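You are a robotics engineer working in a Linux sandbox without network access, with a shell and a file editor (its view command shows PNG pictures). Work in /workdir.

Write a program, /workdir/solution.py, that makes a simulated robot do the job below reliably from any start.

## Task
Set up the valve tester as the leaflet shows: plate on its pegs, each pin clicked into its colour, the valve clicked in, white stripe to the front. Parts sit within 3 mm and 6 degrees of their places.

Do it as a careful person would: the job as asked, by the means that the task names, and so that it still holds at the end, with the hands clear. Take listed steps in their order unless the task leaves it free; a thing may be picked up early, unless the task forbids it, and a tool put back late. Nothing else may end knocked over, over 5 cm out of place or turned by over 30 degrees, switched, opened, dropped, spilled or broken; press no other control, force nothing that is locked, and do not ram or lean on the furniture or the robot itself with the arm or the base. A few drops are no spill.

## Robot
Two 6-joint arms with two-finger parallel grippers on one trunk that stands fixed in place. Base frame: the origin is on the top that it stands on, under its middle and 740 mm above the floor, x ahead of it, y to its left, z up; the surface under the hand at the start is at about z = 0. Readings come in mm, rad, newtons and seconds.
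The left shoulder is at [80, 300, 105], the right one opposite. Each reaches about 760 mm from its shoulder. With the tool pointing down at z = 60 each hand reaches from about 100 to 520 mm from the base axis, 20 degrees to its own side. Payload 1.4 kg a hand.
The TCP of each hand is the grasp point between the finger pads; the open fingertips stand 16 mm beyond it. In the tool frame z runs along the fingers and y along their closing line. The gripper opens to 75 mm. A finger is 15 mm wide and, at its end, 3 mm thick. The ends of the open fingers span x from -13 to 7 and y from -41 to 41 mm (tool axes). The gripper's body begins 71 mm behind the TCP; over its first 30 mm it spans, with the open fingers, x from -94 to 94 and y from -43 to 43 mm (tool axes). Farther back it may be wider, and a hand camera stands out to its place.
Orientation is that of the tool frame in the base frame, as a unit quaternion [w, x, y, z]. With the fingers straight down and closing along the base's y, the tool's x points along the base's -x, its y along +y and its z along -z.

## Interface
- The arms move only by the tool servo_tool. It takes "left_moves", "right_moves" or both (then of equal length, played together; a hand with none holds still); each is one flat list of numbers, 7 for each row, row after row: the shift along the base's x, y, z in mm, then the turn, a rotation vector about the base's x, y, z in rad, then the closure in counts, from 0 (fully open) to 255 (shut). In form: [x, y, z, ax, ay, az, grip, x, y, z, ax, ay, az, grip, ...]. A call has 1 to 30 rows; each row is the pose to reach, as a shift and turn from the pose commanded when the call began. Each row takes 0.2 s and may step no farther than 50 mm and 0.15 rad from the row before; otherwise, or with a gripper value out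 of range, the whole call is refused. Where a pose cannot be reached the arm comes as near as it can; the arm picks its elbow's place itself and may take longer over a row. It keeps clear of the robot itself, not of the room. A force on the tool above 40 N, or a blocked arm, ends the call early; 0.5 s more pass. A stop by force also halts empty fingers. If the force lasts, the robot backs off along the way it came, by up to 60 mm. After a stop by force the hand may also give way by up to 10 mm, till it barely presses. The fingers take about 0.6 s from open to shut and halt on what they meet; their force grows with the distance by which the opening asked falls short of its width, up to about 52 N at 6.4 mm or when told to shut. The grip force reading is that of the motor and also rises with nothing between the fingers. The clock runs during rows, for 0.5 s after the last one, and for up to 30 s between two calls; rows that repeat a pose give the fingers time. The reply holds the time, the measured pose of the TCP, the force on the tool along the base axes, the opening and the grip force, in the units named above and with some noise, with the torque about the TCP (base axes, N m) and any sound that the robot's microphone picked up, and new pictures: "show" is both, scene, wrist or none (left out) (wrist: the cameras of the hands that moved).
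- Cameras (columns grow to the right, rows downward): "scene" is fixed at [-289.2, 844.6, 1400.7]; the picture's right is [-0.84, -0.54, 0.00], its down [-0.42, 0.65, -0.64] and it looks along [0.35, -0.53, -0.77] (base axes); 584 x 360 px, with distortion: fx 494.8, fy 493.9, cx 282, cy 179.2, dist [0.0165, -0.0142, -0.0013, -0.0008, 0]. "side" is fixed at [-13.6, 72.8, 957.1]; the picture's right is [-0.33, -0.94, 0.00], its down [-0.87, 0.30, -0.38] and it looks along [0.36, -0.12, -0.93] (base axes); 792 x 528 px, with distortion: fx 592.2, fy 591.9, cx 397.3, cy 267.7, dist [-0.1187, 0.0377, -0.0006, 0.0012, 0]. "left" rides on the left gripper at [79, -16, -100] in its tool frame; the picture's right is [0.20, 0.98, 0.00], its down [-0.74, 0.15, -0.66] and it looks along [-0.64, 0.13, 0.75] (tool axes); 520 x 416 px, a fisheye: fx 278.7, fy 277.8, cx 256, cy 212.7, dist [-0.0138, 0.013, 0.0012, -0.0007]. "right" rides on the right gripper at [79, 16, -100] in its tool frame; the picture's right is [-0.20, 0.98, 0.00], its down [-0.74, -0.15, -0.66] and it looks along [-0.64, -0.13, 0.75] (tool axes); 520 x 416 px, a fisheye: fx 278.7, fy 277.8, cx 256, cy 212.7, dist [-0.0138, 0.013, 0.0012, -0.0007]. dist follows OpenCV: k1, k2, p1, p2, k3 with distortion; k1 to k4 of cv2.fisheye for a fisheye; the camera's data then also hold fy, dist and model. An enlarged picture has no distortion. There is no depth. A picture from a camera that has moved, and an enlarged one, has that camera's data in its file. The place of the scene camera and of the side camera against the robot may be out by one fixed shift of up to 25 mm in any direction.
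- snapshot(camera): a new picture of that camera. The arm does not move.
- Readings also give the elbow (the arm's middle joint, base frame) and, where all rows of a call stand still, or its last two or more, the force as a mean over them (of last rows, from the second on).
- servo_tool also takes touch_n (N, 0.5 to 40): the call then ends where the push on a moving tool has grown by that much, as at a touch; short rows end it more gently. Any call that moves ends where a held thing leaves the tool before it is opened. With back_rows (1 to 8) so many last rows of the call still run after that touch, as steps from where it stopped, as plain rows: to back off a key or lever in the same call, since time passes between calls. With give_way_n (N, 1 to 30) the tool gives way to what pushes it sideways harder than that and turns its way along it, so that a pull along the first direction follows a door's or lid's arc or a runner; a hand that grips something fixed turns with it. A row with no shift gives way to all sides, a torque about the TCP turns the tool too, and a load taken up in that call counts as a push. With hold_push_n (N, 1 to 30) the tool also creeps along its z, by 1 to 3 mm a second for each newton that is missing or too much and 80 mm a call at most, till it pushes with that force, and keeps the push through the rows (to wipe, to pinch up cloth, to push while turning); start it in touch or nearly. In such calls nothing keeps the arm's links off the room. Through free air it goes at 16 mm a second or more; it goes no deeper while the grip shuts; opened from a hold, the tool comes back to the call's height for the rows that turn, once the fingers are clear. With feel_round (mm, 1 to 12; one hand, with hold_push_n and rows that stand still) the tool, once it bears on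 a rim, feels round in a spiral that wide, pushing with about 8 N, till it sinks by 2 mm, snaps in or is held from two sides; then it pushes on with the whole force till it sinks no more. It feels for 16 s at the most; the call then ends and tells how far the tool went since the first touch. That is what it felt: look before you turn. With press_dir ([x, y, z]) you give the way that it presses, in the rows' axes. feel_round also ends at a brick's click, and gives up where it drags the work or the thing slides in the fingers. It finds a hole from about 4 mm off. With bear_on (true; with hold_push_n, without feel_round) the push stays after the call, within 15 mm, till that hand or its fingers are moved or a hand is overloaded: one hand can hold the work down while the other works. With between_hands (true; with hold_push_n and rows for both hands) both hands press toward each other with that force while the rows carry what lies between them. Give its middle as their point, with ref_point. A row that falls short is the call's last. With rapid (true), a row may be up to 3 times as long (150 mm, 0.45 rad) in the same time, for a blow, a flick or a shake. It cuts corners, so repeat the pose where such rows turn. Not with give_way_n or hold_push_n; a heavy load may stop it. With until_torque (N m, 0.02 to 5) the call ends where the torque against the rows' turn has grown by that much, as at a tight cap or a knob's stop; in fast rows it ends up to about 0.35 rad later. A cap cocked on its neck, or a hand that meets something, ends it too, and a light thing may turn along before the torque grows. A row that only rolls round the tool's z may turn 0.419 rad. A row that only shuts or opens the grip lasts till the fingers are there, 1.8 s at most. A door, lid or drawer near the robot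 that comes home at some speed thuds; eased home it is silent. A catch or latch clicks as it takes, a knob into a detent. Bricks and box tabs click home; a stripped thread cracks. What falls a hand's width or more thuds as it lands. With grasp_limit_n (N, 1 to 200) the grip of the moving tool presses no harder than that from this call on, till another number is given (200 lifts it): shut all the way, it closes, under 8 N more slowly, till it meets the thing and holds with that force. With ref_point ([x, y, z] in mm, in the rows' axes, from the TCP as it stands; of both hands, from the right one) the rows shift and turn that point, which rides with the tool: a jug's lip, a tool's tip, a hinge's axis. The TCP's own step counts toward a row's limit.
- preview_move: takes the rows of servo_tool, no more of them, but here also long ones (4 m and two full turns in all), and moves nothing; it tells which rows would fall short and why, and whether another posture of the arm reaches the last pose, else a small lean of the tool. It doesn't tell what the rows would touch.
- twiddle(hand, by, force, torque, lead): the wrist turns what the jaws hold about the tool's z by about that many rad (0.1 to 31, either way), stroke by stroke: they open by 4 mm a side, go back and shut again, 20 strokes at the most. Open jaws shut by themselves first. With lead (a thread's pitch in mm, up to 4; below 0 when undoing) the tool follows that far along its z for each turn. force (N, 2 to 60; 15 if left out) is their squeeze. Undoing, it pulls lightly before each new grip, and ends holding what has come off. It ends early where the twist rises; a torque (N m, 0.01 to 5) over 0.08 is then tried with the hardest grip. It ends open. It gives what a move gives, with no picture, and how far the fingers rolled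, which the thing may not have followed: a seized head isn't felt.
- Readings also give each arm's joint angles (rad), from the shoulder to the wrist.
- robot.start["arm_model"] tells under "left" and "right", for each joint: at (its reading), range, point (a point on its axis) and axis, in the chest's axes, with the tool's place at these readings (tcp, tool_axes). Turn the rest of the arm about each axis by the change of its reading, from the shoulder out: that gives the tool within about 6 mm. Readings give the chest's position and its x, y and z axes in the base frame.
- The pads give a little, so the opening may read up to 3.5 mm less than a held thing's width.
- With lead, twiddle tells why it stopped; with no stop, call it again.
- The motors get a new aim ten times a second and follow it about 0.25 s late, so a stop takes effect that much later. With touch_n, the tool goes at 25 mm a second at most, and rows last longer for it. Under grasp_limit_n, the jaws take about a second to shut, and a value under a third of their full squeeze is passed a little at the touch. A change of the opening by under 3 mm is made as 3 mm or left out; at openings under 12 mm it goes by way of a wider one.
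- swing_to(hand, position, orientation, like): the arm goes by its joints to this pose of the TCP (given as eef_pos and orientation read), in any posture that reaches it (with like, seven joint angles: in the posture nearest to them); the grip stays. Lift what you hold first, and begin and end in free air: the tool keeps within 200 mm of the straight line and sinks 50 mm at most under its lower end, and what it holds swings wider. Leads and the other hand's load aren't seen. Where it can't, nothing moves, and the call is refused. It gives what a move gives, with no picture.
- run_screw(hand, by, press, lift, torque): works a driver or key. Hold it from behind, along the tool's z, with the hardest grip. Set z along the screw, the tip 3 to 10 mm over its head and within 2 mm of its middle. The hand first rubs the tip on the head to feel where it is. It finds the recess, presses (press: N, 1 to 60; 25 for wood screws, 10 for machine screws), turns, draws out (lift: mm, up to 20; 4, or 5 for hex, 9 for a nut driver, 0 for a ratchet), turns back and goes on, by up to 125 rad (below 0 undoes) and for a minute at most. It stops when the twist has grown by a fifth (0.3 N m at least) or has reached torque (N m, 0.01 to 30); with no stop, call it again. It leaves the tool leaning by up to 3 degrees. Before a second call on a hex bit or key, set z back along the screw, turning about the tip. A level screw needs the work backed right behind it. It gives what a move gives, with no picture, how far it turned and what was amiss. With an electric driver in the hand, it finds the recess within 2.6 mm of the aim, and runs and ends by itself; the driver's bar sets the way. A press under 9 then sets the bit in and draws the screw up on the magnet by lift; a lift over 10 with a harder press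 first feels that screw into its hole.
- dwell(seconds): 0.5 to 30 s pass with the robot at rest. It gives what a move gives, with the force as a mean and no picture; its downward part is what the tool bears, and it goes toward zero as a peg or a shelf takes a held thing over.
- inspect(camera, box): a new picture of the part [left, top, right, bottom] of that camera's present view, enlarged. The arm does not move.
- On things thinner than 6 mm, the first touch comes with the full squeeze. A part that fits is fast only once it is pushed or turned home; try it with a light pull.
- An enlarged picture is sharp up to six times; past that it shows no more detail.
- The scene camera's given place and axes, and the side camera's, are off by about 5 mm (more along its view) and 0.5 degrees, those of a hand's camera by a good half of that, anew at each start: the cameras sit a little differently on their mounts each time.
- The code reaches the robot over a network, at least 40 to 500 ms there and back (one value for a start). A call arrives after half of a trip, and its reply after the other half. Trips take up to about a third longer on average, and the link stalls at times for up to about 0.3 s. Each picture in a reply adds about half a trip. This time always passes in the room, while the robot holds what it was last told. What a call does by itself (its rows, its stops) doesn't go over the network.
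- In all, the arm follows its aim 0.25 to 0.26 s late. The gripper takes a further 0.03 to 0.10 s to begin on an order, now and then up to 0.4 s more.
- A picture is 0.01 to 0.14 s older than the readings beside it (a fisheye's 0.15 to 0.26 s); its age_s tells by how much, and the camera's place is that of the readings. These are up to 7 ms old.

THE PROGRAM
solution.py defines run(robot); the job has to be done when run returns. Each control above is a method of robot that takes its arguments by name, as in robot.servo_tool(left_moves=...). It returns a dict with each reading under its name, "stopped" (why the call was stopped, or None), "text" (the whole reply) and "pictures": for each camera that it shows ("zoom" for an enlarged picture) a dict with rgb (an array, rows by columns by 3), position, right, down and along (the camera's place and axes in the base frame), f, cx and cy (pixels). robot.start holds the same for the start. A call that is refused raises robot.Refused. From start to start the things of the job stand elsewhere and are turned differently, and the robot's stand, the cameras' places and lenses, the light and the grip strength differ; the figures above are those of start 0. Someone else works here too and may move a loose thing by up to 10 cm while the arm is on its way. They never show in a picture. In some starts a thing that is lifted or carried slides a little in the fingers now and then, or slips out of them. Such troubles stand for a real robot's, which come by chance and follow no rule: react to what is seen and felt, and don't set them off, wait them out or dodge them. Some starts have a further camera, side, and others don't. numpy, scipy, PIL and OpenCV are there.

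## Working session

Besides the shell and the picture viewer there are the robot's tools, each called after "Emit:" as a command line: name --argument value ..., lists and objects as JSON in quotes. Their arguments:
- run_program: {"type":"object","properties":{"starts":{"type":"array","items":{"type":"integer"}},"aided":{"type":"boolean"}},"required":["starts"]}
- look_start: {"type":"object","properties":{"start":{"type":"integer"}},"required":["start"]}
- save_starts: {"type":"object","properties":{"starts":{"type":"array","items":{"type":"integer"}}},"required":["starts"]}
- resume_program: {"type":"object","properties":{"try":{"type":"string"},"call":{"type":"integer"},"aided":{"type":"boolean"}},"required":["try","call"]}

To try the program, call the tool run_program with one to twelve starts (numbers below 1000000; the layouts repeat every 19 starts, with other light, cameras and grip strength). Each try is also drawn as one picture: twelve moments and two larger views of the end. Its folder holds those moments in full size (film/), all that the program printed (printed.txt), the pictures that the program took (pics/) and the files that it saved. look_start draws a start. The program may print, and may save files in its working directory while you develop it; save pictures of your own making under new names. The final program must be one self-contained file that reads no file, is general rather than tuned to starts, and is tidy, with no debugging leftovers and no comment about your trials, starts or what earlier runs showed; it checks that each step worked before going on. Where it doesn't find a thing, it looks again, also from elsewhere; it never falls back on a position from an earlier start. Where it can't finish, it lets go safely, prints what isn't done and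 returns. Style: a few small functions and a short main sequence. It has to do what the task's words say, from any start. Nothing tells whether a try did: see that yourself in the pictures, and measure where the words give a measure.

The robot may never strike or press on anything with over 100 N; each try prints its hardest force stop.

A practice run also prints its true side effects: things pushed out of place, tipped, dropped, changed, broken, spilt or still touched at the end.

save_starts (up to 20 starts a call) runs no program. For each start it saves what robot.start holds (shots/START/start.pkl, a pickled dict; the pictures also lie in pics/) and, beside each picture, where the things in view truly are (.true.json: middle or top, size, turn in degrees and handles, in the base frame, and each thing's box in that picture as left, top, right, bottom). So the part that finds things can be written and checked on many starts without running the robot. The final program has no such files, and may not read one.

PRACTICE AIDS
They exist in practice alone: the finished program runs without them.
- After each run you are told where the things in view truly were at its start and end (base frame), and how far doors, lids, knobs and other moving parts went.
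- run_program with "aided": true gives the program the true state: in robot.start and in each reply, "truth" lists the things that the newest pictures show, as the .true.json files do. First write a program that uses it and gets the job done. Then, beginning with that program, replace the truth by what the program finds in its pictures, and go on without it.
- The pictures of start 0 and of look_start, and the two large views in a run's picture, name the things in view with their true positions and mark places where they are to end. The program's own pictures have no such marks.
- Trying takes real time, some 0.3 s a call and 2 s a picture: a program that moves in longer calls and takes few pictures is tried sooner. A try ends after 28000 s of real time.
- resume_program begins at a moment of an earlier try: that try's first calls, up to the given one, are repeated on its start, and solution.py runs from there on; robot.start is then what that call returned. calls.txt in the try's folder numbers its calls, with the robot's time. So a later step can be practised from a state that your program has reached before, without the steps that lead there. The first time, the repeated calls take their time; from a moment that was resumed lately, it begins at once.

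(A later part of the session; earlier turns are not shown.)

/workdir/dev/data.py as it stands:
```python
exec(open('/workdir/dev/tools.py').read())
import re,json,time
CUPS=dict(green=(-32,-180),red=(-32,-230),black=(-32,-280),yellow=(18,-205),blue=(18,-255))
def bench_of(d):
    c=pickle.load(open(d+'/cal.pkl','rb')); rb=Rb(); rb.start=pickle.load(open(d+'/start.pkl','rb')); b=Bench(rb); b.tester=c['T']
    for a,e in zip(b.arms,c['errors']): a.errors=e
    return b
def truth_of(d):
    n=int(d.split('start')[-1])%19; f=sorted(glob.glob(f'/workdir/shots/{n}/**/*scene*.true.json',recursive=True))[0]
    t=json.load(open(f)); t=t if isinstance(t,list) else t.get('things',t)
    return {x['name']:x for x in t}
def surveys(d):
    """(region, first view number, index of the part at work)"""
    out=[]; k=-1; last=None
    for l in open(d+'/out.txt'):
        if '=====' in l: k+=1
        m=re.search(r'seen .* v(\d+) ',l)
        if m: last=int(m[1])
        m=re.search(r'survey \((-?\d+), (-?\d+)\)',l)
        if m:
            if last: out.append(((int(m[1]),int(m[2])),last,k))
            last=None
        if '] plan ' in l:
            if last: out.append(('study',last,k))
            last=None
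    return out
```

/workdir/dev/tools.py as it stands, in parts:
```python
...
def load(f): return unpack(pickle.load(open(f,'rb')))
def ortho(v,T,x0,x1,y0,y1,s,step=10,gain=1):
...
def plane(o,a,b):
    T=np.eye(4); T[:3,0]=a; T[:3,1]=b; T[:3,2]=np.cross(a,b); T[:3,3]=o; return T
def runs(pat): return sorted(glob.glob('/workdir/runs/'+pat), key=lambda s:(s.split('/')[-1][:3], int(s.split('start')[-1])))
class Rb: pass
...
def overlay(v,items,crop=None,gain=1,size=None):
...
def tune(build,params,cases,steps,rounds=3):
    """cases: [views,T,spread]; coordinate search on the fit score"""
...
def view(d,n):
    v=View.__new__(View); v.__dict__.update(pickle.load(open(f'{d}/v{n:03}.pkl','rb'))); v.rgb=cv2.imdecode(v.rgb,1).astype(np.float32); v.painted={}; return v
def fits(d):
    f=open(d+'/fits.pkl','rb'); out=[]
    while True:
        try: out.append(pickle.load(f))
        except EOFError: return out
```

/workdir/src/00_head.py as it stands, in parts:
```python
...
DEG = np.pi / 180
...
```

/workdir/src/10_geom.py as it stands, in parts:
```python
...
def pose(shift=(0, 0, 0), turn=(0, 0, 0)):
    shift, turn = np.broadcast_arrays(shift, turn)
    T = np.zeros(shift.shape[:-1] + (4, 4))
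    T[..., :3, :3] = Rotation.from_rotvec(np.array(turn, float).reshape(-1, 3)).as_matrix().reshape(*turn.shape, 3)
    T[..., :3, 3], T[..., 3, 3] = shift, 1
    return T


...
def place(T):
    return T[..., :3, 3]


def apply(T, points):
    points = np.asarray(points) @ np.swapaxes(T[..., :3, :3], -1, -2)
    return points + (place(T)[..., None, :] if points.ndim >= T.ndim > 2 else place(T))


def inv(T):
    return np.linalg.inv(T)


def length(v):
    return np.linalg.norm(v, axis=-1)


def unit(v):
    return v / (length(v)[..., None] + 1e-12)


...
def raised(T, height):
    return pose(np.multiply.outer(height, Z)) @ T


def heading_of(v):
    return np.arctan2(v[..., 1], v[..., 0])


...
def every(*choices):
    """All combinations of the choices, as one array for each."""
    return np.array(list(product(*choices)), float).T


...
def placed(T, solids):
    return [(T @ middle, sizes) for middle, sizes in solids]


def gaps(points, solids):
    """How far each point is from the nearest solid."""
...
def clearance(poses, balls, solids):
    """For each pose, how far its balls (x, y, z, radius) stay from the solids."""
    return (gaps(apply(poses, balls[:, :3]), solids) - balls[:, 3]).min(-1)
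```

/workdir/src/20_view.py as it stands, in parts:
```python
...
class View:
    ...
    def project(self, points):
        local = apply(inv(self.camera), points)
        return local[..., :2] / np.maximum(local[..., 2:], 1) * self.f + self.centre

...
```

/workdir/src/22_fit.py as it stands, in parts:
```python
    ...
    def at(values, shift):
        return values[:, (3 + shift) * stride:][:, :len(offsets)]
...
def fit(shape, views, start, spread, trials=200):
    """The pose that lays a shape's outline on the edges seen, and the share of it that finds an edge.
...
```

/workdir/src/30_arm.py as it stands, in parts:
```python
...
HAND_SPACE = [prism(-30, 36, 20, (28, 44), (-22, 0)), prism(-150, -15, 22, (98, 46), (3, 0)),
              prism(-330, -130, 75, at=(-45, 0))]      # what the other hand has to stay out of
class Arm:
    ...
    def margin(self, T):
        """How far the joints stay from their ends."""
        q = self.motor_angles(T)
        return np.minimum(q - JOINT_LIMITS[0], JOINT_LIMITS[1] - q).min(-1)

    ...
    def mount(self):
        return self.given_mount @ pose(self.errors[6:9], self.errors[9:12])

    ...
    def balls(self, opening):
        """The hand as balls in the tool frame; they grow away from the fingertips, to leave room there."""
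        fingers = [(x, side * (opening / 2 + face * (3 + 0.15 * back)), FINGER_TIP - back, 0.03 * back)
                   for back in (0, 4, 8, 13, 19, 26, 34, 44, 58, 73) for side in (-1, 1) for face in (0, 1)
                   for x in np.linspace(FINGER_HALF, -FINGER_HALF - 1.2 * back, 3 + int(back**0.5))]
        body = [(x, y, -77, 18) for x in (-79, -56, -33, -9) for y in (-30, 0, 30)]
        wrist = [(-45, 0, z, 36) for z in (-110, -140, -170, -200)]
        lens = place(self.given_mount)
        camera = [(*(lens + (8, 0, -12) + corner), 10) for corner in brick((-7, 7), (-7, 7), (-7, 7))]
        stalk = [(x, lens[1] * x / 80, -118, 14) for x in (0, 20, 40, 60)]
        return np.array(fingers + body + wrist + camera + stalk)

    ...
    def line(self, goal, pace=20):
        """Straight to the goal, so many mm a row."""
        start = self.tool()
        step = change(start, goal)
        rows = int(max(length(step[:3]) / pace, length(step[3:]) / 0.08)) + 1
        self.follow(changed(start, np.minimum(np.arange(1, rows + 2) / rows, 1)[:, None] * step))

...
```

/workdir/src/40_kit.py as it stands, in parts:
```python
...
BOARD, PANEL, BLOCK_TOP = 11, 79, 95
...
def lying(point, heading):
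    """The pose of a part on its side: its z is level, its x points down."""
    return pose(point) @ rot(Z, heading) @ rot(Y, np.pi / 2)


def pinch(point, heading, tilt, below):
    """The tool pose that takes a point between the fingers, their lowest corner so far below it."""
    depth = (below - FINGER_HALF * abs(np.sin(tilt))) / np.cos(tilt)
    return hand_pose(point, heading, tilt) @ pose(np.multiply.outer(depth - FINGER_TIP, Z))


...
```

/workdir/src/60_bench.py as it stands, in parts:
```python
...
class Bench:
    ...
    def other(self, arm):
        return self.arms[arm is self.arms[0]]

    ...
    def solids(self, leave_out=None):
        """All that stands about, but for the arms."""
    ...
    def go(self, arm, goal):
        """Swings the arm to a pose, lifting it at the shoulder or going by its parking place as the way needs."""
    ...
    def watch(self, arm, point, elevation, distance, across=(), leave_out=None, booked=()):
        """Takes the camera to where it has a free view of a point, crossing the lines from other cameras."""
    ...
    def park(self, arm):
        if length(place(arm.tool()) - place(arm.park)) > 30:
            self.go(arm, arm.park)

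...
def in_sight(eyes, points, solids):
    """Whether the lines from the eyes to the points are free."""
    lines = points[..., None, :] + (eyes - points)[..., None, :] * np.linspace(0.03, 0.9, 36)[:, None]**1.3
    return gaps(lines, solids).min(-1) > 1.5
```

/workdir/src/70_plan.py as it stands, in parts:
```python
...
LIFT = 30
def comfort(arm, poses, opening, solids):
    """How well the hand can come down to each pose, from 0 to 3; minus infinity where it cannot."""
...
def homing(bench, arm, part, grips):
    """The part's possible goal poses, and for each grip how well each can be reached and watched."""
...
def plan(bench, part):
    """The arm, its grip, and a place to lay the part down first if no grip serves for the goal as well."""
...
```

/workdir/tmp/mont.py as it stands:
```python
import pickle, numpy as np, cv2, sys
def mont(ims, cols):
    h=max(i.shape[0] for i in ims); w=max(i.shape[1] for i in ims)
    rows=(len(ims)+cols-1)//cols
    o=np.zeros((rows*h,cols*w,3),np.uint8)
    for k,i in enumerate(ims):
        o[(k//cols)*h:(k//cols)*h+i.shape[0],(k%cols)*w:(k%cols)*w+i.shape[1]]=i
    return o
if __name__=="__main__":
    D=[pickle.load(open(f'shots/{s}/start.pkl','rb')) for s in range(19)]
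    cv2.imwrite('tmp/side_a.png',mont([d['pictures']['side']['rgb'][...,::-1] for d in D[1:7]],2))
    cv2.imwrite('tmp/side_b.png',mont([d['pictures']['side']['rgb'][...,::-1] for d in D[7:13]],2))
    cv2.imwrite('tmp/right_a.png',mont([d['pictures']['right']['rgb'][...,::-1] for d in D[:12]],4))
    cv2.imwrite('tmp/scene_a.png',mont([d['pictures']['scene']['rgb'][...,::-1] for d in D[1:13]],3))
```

```bash
cd /workdir && cat > dev/fake.py <<'E'
# dry run of the planner on the true layouts
exec(open('/workdir/dev/tools.py').read())
import time
def make(tx,ty):
    rb=Rb(); rb.start=pickle.load(open('/workdir/shots/0/start.pkl','rb')); b=Bench(rb)
    for a in b.arms:
        a.at=a.park; a.tool=lambda a=a: a.at; a.follow=lambda path,a=a: setattr(a,'at',path[-1]); a.width=lambda a=a: 12 if a.load else 75
    b.tester=pose((tx-37,ty,BLOCK_TOP))
    cups=dict(green=(-70,-180),red=(-70,-230),black=(-70,-280),yellow=(-20,-205),blue=(-20,-255))
    b.cups=[np.array((tx+x,ty+y,31.)) for x,y in cups.values()]
    for p in b.parts[1:6]: x,y=cups[p.name.split()[0]]; p.pose=pose((tx+x,ty+y,31))
    b.parts[0].pose=pose((tx-5,ty+262,11),Z*np.random.rand()*6.3); b.parts[6].pose=pose((tx+60,ty-225,27),Z*25*DEG)
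    return b
def desc(a,t): return f'[t{np.degrees(np.arccos(-t[2,2]))*np.sign(-t[2,0]):.0f} h{np.degrees(heading_of(-t[:,0] if abs(t[2,0])<.9 else t[:,2])):.0f} m{a.margin(t):.2f}]'
def lie(b,p,rng):
    cup=place(p.pose)
    while True:
        T=lying(cup*(1,1,0)+17*Z,rng.random()*6.28)@pose((0,rng.choice((-1,1))*(14+rng.exponential(2)),-rng.uniform(-10,26)))
        if clearance(T,p.balls,b.solids(p))>-.5: p.pose=T; return
def solve(b,p,show=True):
    s=p.name[:4]; n=0; t0=time.time()
    try:
        for k in range(4):
            a,g,rest=plan(b,p); w=b.other(a); b.park(w); b.go(a,raised(p.pose@g,LIFT+8)); a.load,a.held=p,inv(g)
            s+=f' {a.side[0]}{desc(a,p.pose@g)}'; n+=1
            if rest is None:
                goals,e=homing(b,a,p,g[None]); p.target=goals[e.argmax()]; low,high=raised(p.target@g,np.array([0,p.depth+24]))
                b.watch(w,place(p.target),p.elevation,220+p.size,[place(low@a.mount())],p,placed(low,HAND_SPACE)+placed(high,HAND_SPACE)); b.go(a,high)
                v=place(w.at@w.mount())-place(p.target); u=place(low@a.mount())-place(p.target); cr=abs(np.sin(heading_of(v)-heading_of(u)))
                vis=in_sight(place(w.at@w.mount()),place(p.target)+2*Z,b.solids(p))
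                s+=f'->{desc(a,low)} watch d{length(v):.0f} e{np.degrees(np.arcsin(v[2]/length(v))):.0f} x{cr:.2f}{"" if vis else " HIDDEN"}'; p.pose=p.target; a.load=None
                if cr<.7 or not vis: n+=5
                break
            b.go(a,raised(rest@g,LIFT)); a.load=None
            s+=f' al{apply(g,(0,0,11))[2]:.0f} rest{apply(inv(b.tester),place(rest))[:2].round()}'; p.pose=rest
        else: s+=' LOOP'; n=9
    except Trouble as e: s+=f' FAIL {e}'; n=9
    if n>=9: p.pose=b.tester@p.goal
    for a in b.arms: a.load=None
    b.done.append(p)
    if show or n>2: print(place(b.tester)[:2],s,f'{time.time()-t0:.0f}s',flush=True)
    return n
if __name__=='__main__':
    rng=np.random.default_rng(int(sys.argv[2])); N=[]
    for ty in (-75,-25,25,75):
        b=make(int(sys.argv[1]),ty)
        for i in rng.choice(5,3,replace=False): lie(b,b.parts[1+i],rng)
        N.append([solve(b,p,False) for p in b.parts])
    print(N)
E
time (OMP_NUM_THREADS=1 python3 dev/fake.py 312 0 > tmp/o1 2>&1 & OMP_NUM_THREADS=1 python3 dev/fake.py 362 1; wait; cat tmp/o1)
```

```text
[325. -75.] red  FAIL no grip reaches the red pin 1s
[325. -75.] yell FAIL no grip reaches the yellow pin 1s
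[325. -75.] blac r[t25 h-0 m0.66]->[t25 h-0 m0.55] watch d288 e25 x0.99 HIDDEN 5s
[325. -25.] plat l[t20 h85 m0.30]->[t20 h-120 m0.21] watch d325 e34 x0.62 1s
[325. -25.] blac r[t25 h-0 m0.64]->[t25 h-0 m0.50] watch d288 e25 x0.99 HIDDEN 3s
[325.  25.] blue FAIL no grip reaches the blue pin 1s
[325.  75.] blue FAIL no grip reaches the blue pin 1s
[[1, 1, 9, 9, 2, 6, 1], [6, 2, 2, 1, 2, 6, 1], [1, 9, 1, 2, 1, 1, 1], [1, 9, 2, 2, 1, 1, 1]]
[275. -75.] yell FAIL no grip reaches the yellow pin 1s
[275. -75.] gree FAIL no grip reaches the green pin 1s
[275. -75.] blac r[t30 h38 m0.59] al-7 rest[  20. -285.] r[t-33 h-150 m0.30]->[t57 h-0 m0.60] watch d288 e25 x0.99 HIDDEN 15s
[275. -25.] blue FAIL no grip reaches the blue pin 1s
[275. -25.] red  FAIL no grip reaches the red pin 1s
[275. -25.] gree FAIL no grip reaches the green pin 1s
[275. -25.] blac r[t25 h30 m0.56]->[t25 h30 m0.64] watch d288 e25 x0.92 HIDDEN 5s
[275.  25.] gree FAIL no grip reaches the green pin 1s
[275.  75.] red  FAIL no grip reaches the red pin 1s
[275.  75.] yell FAIL no grip reaches the yellow pin 0s
[[1, 1, 1, 9, 9, 7, 1], [1, 9, 9, 1, 9, 6, 1], [1, 1, 2, 1, 9, 2, 1], [1, 1, 9, 9, 1, 1, 1]]
real	1m35.435s
user	2m24.987s
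sys	0m4.352s
```

```bash
cd /workdir && cat > tmp/t12.py <<'E'
__name__='x'
exec(open('/workdir/dev/fake.py').read())
rng=np.random.default_rng(0); cases=[]
for tx in (312,362):
  for ty in (-75,-25,25,75):
    for k in range(8):
        b=make(tx,ty); I=rng.choice(5,2,replace=False)
        for i in I: lie(b,b.parts[1+i],rng)
        for j in range(I[0]): b.parts[1+j].pose=None
        cases.append((b,b.parts[1+I[0]]))
def test(name,alongs,tilts,yaws=(0,),opening=21,sides=(0,),own=False):
    ok=[]
    for b,p in cases:
        along,heading,tilt,yaw,side=every(alongs,(0,np.pi),tilts,yaws,sides)
        G=inv(lying((0,0,0),0))@pinch(np.outer(along,X)+np.outer(side,Y),heading+yaw*DEG,tilt*DEG,5)
        ok.append(np.isfinite(comfort(b.arms[1],p.pose@G,opening,b.solids(None if own else p))).any())
    print(name,len(ok)-sum(ok),'of',len(ok),flush=True); return np.array(ok)
A=(-13,-8,9,13,17,21,24); T=(-33,-15,0,15,30)
a=test('now',A,T)
B=(-19,-16,-12,-8,9,13,17,21,24,26); T2=(-33,-25,-15,0,15,30)
b2=test('more',B,T2)
c=test('narrow shaft',(-19,-16,-12,-8),T2,opening=12); print((~(b2|c)).sum())
c=test('narrow',B,T2,opening=17); print((~(b2|c)).sum())
c=test('yaw15',B,T2,(-15,15),own=True); print((~(b2|c)).sum())
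c=test('yaw shaft',(-19,-16,-12),T2,(-40,-20,20,40),own=True); print((~(b2|c)).sum())
c=test('yaw shaft12',(-19,-16,-12),T2,(-40,-20,20,40),own=True,opening=15); print((~(b2|c)).sum())
c=test('side',(-19,-16,-12,-8),T2,sides=(-6,6),own=True); print((~(b2|c)).sum())
c=test('ends',(2.5,),(-30,-15,0,15,30),(90,),opening=52,own=True); print((~(b2|c)).sum())
E
python3 tmp/t12.py
```

```text
now 20 of 64
more 14 of 64
narrow shaft 21 of 64
11
narrow 11 of 64
11
yaw15 9 of 64
9
yaw shaft 13 of 64
7
yaw shaft12 22 of 64
10
side 18 of 64
11
ends 19 of 64
7
```

```bash
cd /workdir && sed -n '1,/^A=/p' tmp/t12.py > tmp/t13.py && cat >> tmp/t13.py <<'E'
B=(-19,-16,-12,-8,9,13,17,21,24,26); T2=(-33,-25,-15,0,15,30)
ok=test('more',B,T2); ims=[]
for (b,p),o in zip(cases,ok):
    if o: continue
    a=b.arms[1]; along,heading,tilt=every(B,(0,np.pi),T2); G=p.pose@inv(lying((0,0,0),0))@pinch(np.outer(along,X),heading,tilt*DEG,5)
    m=np.minimum(a.margin(G),a.margin(raised(G,30))); S=b.solids(p); bl=a.balls(21)
    C=np.array([gaps(apply(G,bl[:,:3]),[s])-bl[:,3] for s in S]); room=C.min((0,2)); i=np.argmax(np.where(m>.07,room,-99)); k,j=np.unravel_index(C[:,i].argmin(),C[:,i].shape)
    print(p.name[:3],'reach',(m>.07).sum(),'best',along[i],heading[i].round(),tilt[i],'room',room[i].round(1),'any',room.max().round(1),'ball',bl[j].round(),'solid',S[k][1])
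    im=np.full((240,240,3),255,np.uint8); c=place(p.pose); f=lambda P:tuple((120-1.5*(P-c)[[1,0]]).astype(int).tolist())
    for M,sz in S:
        if abs(M[2,2])>.7 and sz[0]==0: cv2.circle(im,f(place(M)),int(1.5*sz[3]),(0,0,0),1)
        elif sz[0]==0: cv2.line(im,f(apply(M,(0,0,-sz[2]))),f(apply(M,(0,0,sz[2]))),(150,150,150),int(3*sz[3]))
        else: cv2.rectangle(im,f(place(M)-sz[:3]),f(place(M)+sz[:3]),(0,0,0))
    cv2.line(im,f(apply(p.pose,(0,0,5))),f(apply(p.pose,(0,0,19))),(0,0,255),17); cv2.line(im,f(c),f(apply(p.pose,(0,0,-19))),(0,0,255),5); ims.append(im)
ims=(ims+[ims[0]*0]*15)[:15]; cv2.imwrite('tmp/a.png',np.vstack([np.hstack(ims[i:i+5]) for i in range(0,15,5)]))
E
python3 tmp/t13.py
```

```text
more 14 of 64
gre reach 57 best -16.0 0.0 0.0 room -0.6 any 14.5 ball [-29.  10.  -3.   1.] solid [ 0.   0.  15.5  8. ]
yel reach 46 best 9.0 3.0 30.0 room -4.2 any 5.3 ball [  6. -15.   3.   0.] solid [ 0.   0.  15.5  8. ]
red reach 56 best 26.0 0.0 30.0 room 0.3 any 1.9 ball [-37. -10. -10.   1.] solid [ 0.  0. 12.  6.]
blu reach 67 best 24.0 3.0 30.0 room 0.4 any 0.4 ball [ 6. 15.  3.  0.] solid [ 0.  0. 12.  6.]
red reach 112 best 21.0 0.0 30.0 room 0.7 any 0.7 ball [-37.  10. -10.   1.] solid [ 0.  0. 12.  6.]
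bla reach 86 best 9.0 3.0 0.0 room -0.6 any -0.6 ball [-29. -10.  -3.   1.] solid [ 0.   0.  15.5  8. ]
gre reach 56 best -8.0 3.0 30.0 room -0.9 any 4.5 ball [-47.  19. -18.   1.] solid [ 90.  125.   35.5   0. ]
red reach 104 best -19.0 3.0 -33.0 room 0.4 any 0.7 ball [  6. -14.  16.   0.] solid [ 0.   0.  15.5  8. ]
yel reach 57 best -8.0 0.0 15.0 room -1.2 any -0.6 ball [  6. -10.  -3.   1.] solid [ 0.   0.  15.5  8. ]
blu reach 40 best 9.0 3.0 30.0 room -4.2 any 6.4 ball [  6. -15.   3.   0.] solid [ 0.   0.  15.5  8. ]
red reach 120 best 21.0 3.0 15.0 room 0.3 any 0.3 ball [-22.  15.   3.   0.] solid [ 0.   0.  15.5  8. ]
gre reach 106 best 26.0 0.0 -33.0 room 0.7 any 0.7 ball [  6. -14.  16.   0.] solid [ 0.   0.  15.5  8. ]
yel reach 42 best -8.0 0.0 0.0 room -1.1 any -1.1 ball [ 6. 15.  3.  0.] solid [ 0.   0.  15.5  8. ]
red reach 97 best 24.0 0.0 30.0 room 0.3 any 0.3 ball [-37. -17. -10.   1.] solid [ 0.  0. 12.  6.]
```

View /workdir/tmp/a.png

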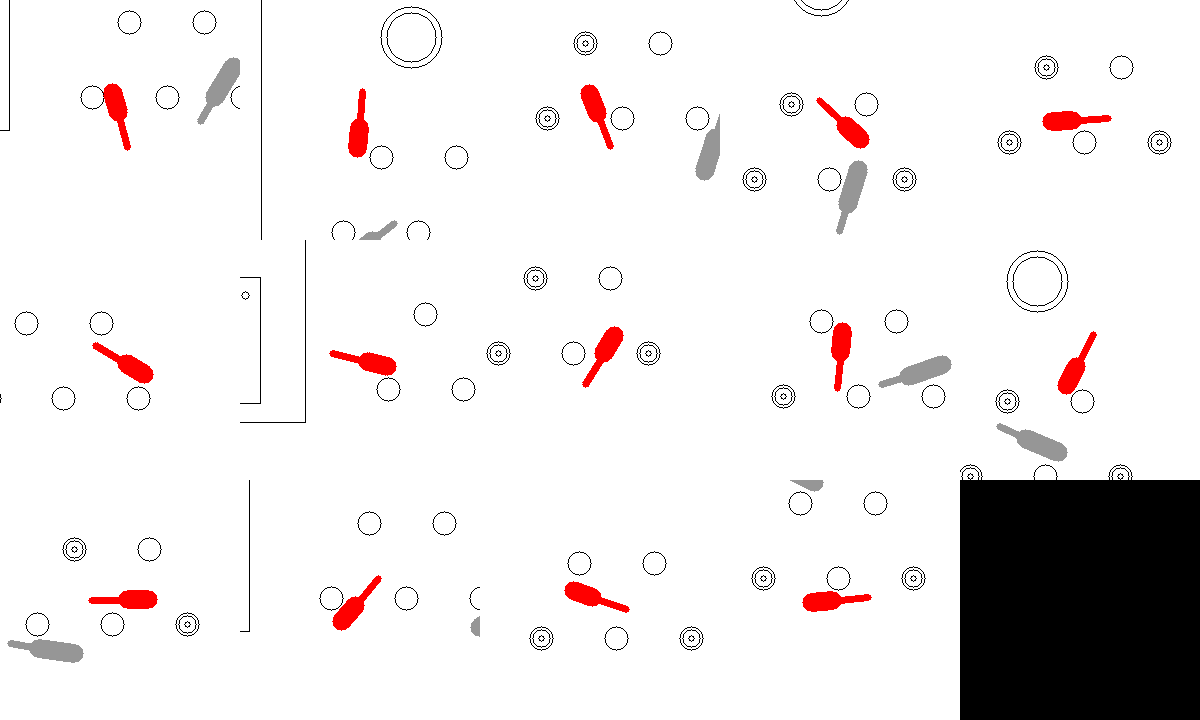

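```bash
cd /workdir && cat > tmp/t14.py <<'E'
exec(open('/workdir/dev/data.py').read())
ims=[]; C=[]
for d in runs('015*'):
    for f in fits(d):
        if f['caller']!='measure': continue
        (n0,c0),(n1,c1)=f['views']; a,w=view(d,n0),view(d,n1); w.camera=c1; tool=c0@inv(a.given)@a.tool
        e=apply(inv(tool),place(c1)); px=w.project(apply(tool,(-30,0,-25)))
        if ((px>20)&(px<500)).all(): C.append((abs(unit(e)[1]),d,w,tool,np.sign(e[1]),a.width,f['part']))
seen=set()
for s,d,w,tool,sg,wd,pn in sorted(C,key=lambda c:-c[0]):
    if (d,pn) in seen or pn=='valve': continue
    seen.add((d,pn)); im=ortho(w,tool@plane((0,sg*(wd/2+2),0),X,Z),-70,20,-50,25,4.4,gain=2)
    for bk in range(0,60,3):
        for x in (6,-6-1.2*bk): cv2.circle(im,(int((x+70)*4.4),int((16-bk+50)*4.4)),2,(255,0,255),-1)
    ims.append(im)
    if len(ims)==6: break
cv2.imwrite('tmp/a.png',np.vstack([np.hstack(ims[:3]),np.hstack(ims[3:])]))
E
python3 tmp/t14.py
```

```text
(no output)
```

View /workdir/tmp/a.png

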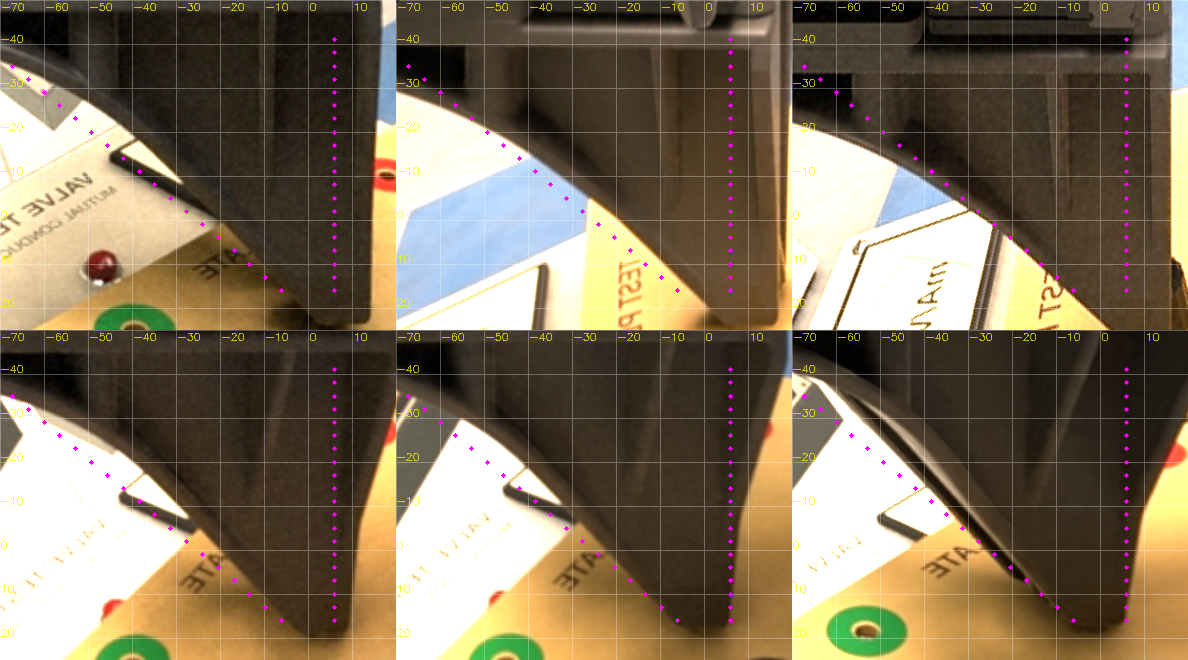

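```bash
cd /workdir && cat > tmp/t15.py <<'E'
exec(open('/workdir/dev/data.py').read())
ims=[]
for d in runs('015*')[3:]:
    for f in fits(d):
        if f['caller']=='pick' and f['part']=='plate':
            v=view(d,f['views'][0][0]); im=ortho(v,v.tool@plane((6,0,0),Y,Z),-45,45,-30,25,4.4,gain=2)
            for bk in range(0,46,3):
                for y in (0,3+.15*bk):
                    for s in (-1,1): cv2.circle(im,(int((s*(y+v.width/2)+45)*4.4),int((16-bk+30)*4.4)),2,(255,0,255),-1)
            ims.append(im); break
cv2.imwrite('tmp/a.png',np.vstack([np.hstack(ims[:3]),np.hstack(ims[3:6])]))
E
python3 tmp/t15.py; sed -i 's/np.linspace(FINGER_HALF, -FINGER_HALF - 1.2 \* back, 3 + int(back\*\*0.5))/np.linspace(FINGER_HALF, -FINGER_HALF - back * (0.72 + back \/ 135), 3 + int(back**0.5))/' src/30_arm.py; python3 tmp/t12.py
```

```text
now 14 of 64
more 12 of 64
narrow shaft 20 of 64
9
narrow 9 of 64
9
yaw15 3 of 64
3
yaw shaft 9 of 64
6
yaw shaft12 17 of 64
8
side 18 of 64
9
ends 18 of 64
7
```

View /workdir/tmp/a.png

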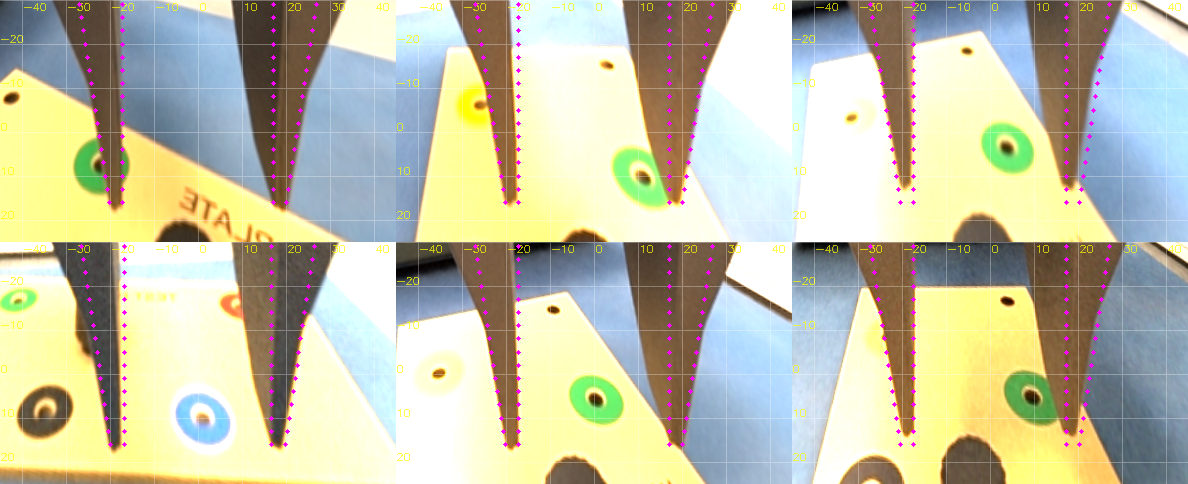

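```bash
cd /workdir && cat > tmp/t16.py <<'E'
exec(open('/workdir/dev/data.py').read())
def fingers(w,p):
    return [(np.array([(x,s*(w/2+p['gap']+face*(p['t0']+p['t1']*b)),16-b) for b in (0,24) for face in (0,1) for x in (6,-p['x0']-p['x1']*b)]),dark) for s in (-1,1)]
P=dict(gap=0,t0=2.5,t1=.17,x0=6,x1=.85); cases=[]; names=[]
for d in runs('015*')+runs('014*'):
    b=bench_of(d); seen=set()
    for f in fits(d):
        if f['caller']=='pick' and f['part'] in('plate','valve') and f['part'] not in seen:
            v=view(d,f['views'][0][0]); a=b.arms[v.side=='right']; v.camera=a.given_mount; seen.add(f['part'])
            px=v.project(np.array([(0,s*v.width/2,8) for s in (-1,1)]))
            if not ((px>5)&(px<515)).all(): continue
            T,s=fit(fingers(v.width,P),[v],pose(),(2.5,2.5,2.5,0,0,0),600); cases.append([[v],T,(1,1,1,0,0,0),v.width]); names.append((d[-3:],v.side,place(a.given_mount@pose(a.errors[6:9],a.errors[9:12])@inv(a.given_mount)@pose((0,0,16)))-(0,0,16)))
import builtins
_f=fit; fit=lambda sh,v,T,sp,r=0:_f(sh,v,T,sp,8)
P=tune(lambda p,w:fingers(w,p),P,cases,dict(gap=.3,t0=.3,t1=.02,x0=1,x1=.1),3)
R=[]
for c,n in zip(cases,names):
    T,s=_f(fingers(c[3],P),c[0],pose(),(2.5,2.5,2.5,0,0,0),600); print(n[:2],c[3],f'{s:.2f}',-place(T),n[2]); R.append(place(T))
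print(np.mean(R,0),np.std(R,0))
cv2.imwrite('tmp/a.png',np.hstack([overlay(c[0][0],[(fingers(c[3],P),c[1])],crop=(np.array((0,0,5.)),32),size=400,gain=1.5) for c in cases[:3]]))
E
python3 tmp/t16.py
```

```text
{'gap': 0.12, 't0': 2.44, 't1': 0.18, 'x0': 5.02, 'x1': 0.82} 0.556
{'gap': 0.1, 't0': 2.49, 't1': 0.19, 'x0': 4.96, 'x1': 0.81} 0.563
{'gap': 0.02, 't0': 2.4, 't1': 0.19, 'x0': 5.53, 'x1': 0.76} 0.566
('t95', 'left') 34.1 0.62 [-4.   -0.61  1.65] [-3.48 -0.28  2.78]
('t96', 'left') 34.1 0.57 [-3.57 -1.81  0.43] [-3.38 -1.1   0.64]
('t97', 'left') 34.5 0.67 [ 2.84 -0.83  0.24] [ 3.67 -1.47  1.23]
('t98', 'left') 34.3 0.59 [ 0.11 -2.76 -0.51] [ 1.17 -3.02 -0.79]
('t99', 'left') 34.3 0.56 [ 0.58 -5.29  1.21] [ 2.66 -6.58 -1.68]
('101', 'left') 34.6 0.61 [-1.39  1.35  2.16] [-2.18  0.71  0.16]
('102', 'left') 33.6 0.49 [3.54 1.16 0.36] [ 8.14 -1.12 -6.18]
('104', 'left') 34.4 0.29 [-0.44 -3.1   0.63] [-1.38 -3.22  8.38]
('105', 'left') 34.6 0.55 [ 0.3  -0.05  2.29] [-1.04 -0.02  3.44]
('106', 'left') 34.2 0.65 [-6.41  2.39  2.12] [-4.76  2.01  2.57]
('rt5', 'left') 34.4 0.54 [-1.91 -4.94  1.  ] [-2.27 -5.04 -0.82]
('rt8', 'left') 33.8 0.68 [-4.16  2.32  3.21] [-3.05  0.86  3.91]
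[ 1.21  1.01 -1.23] [2.83 2.51 1.03]
```

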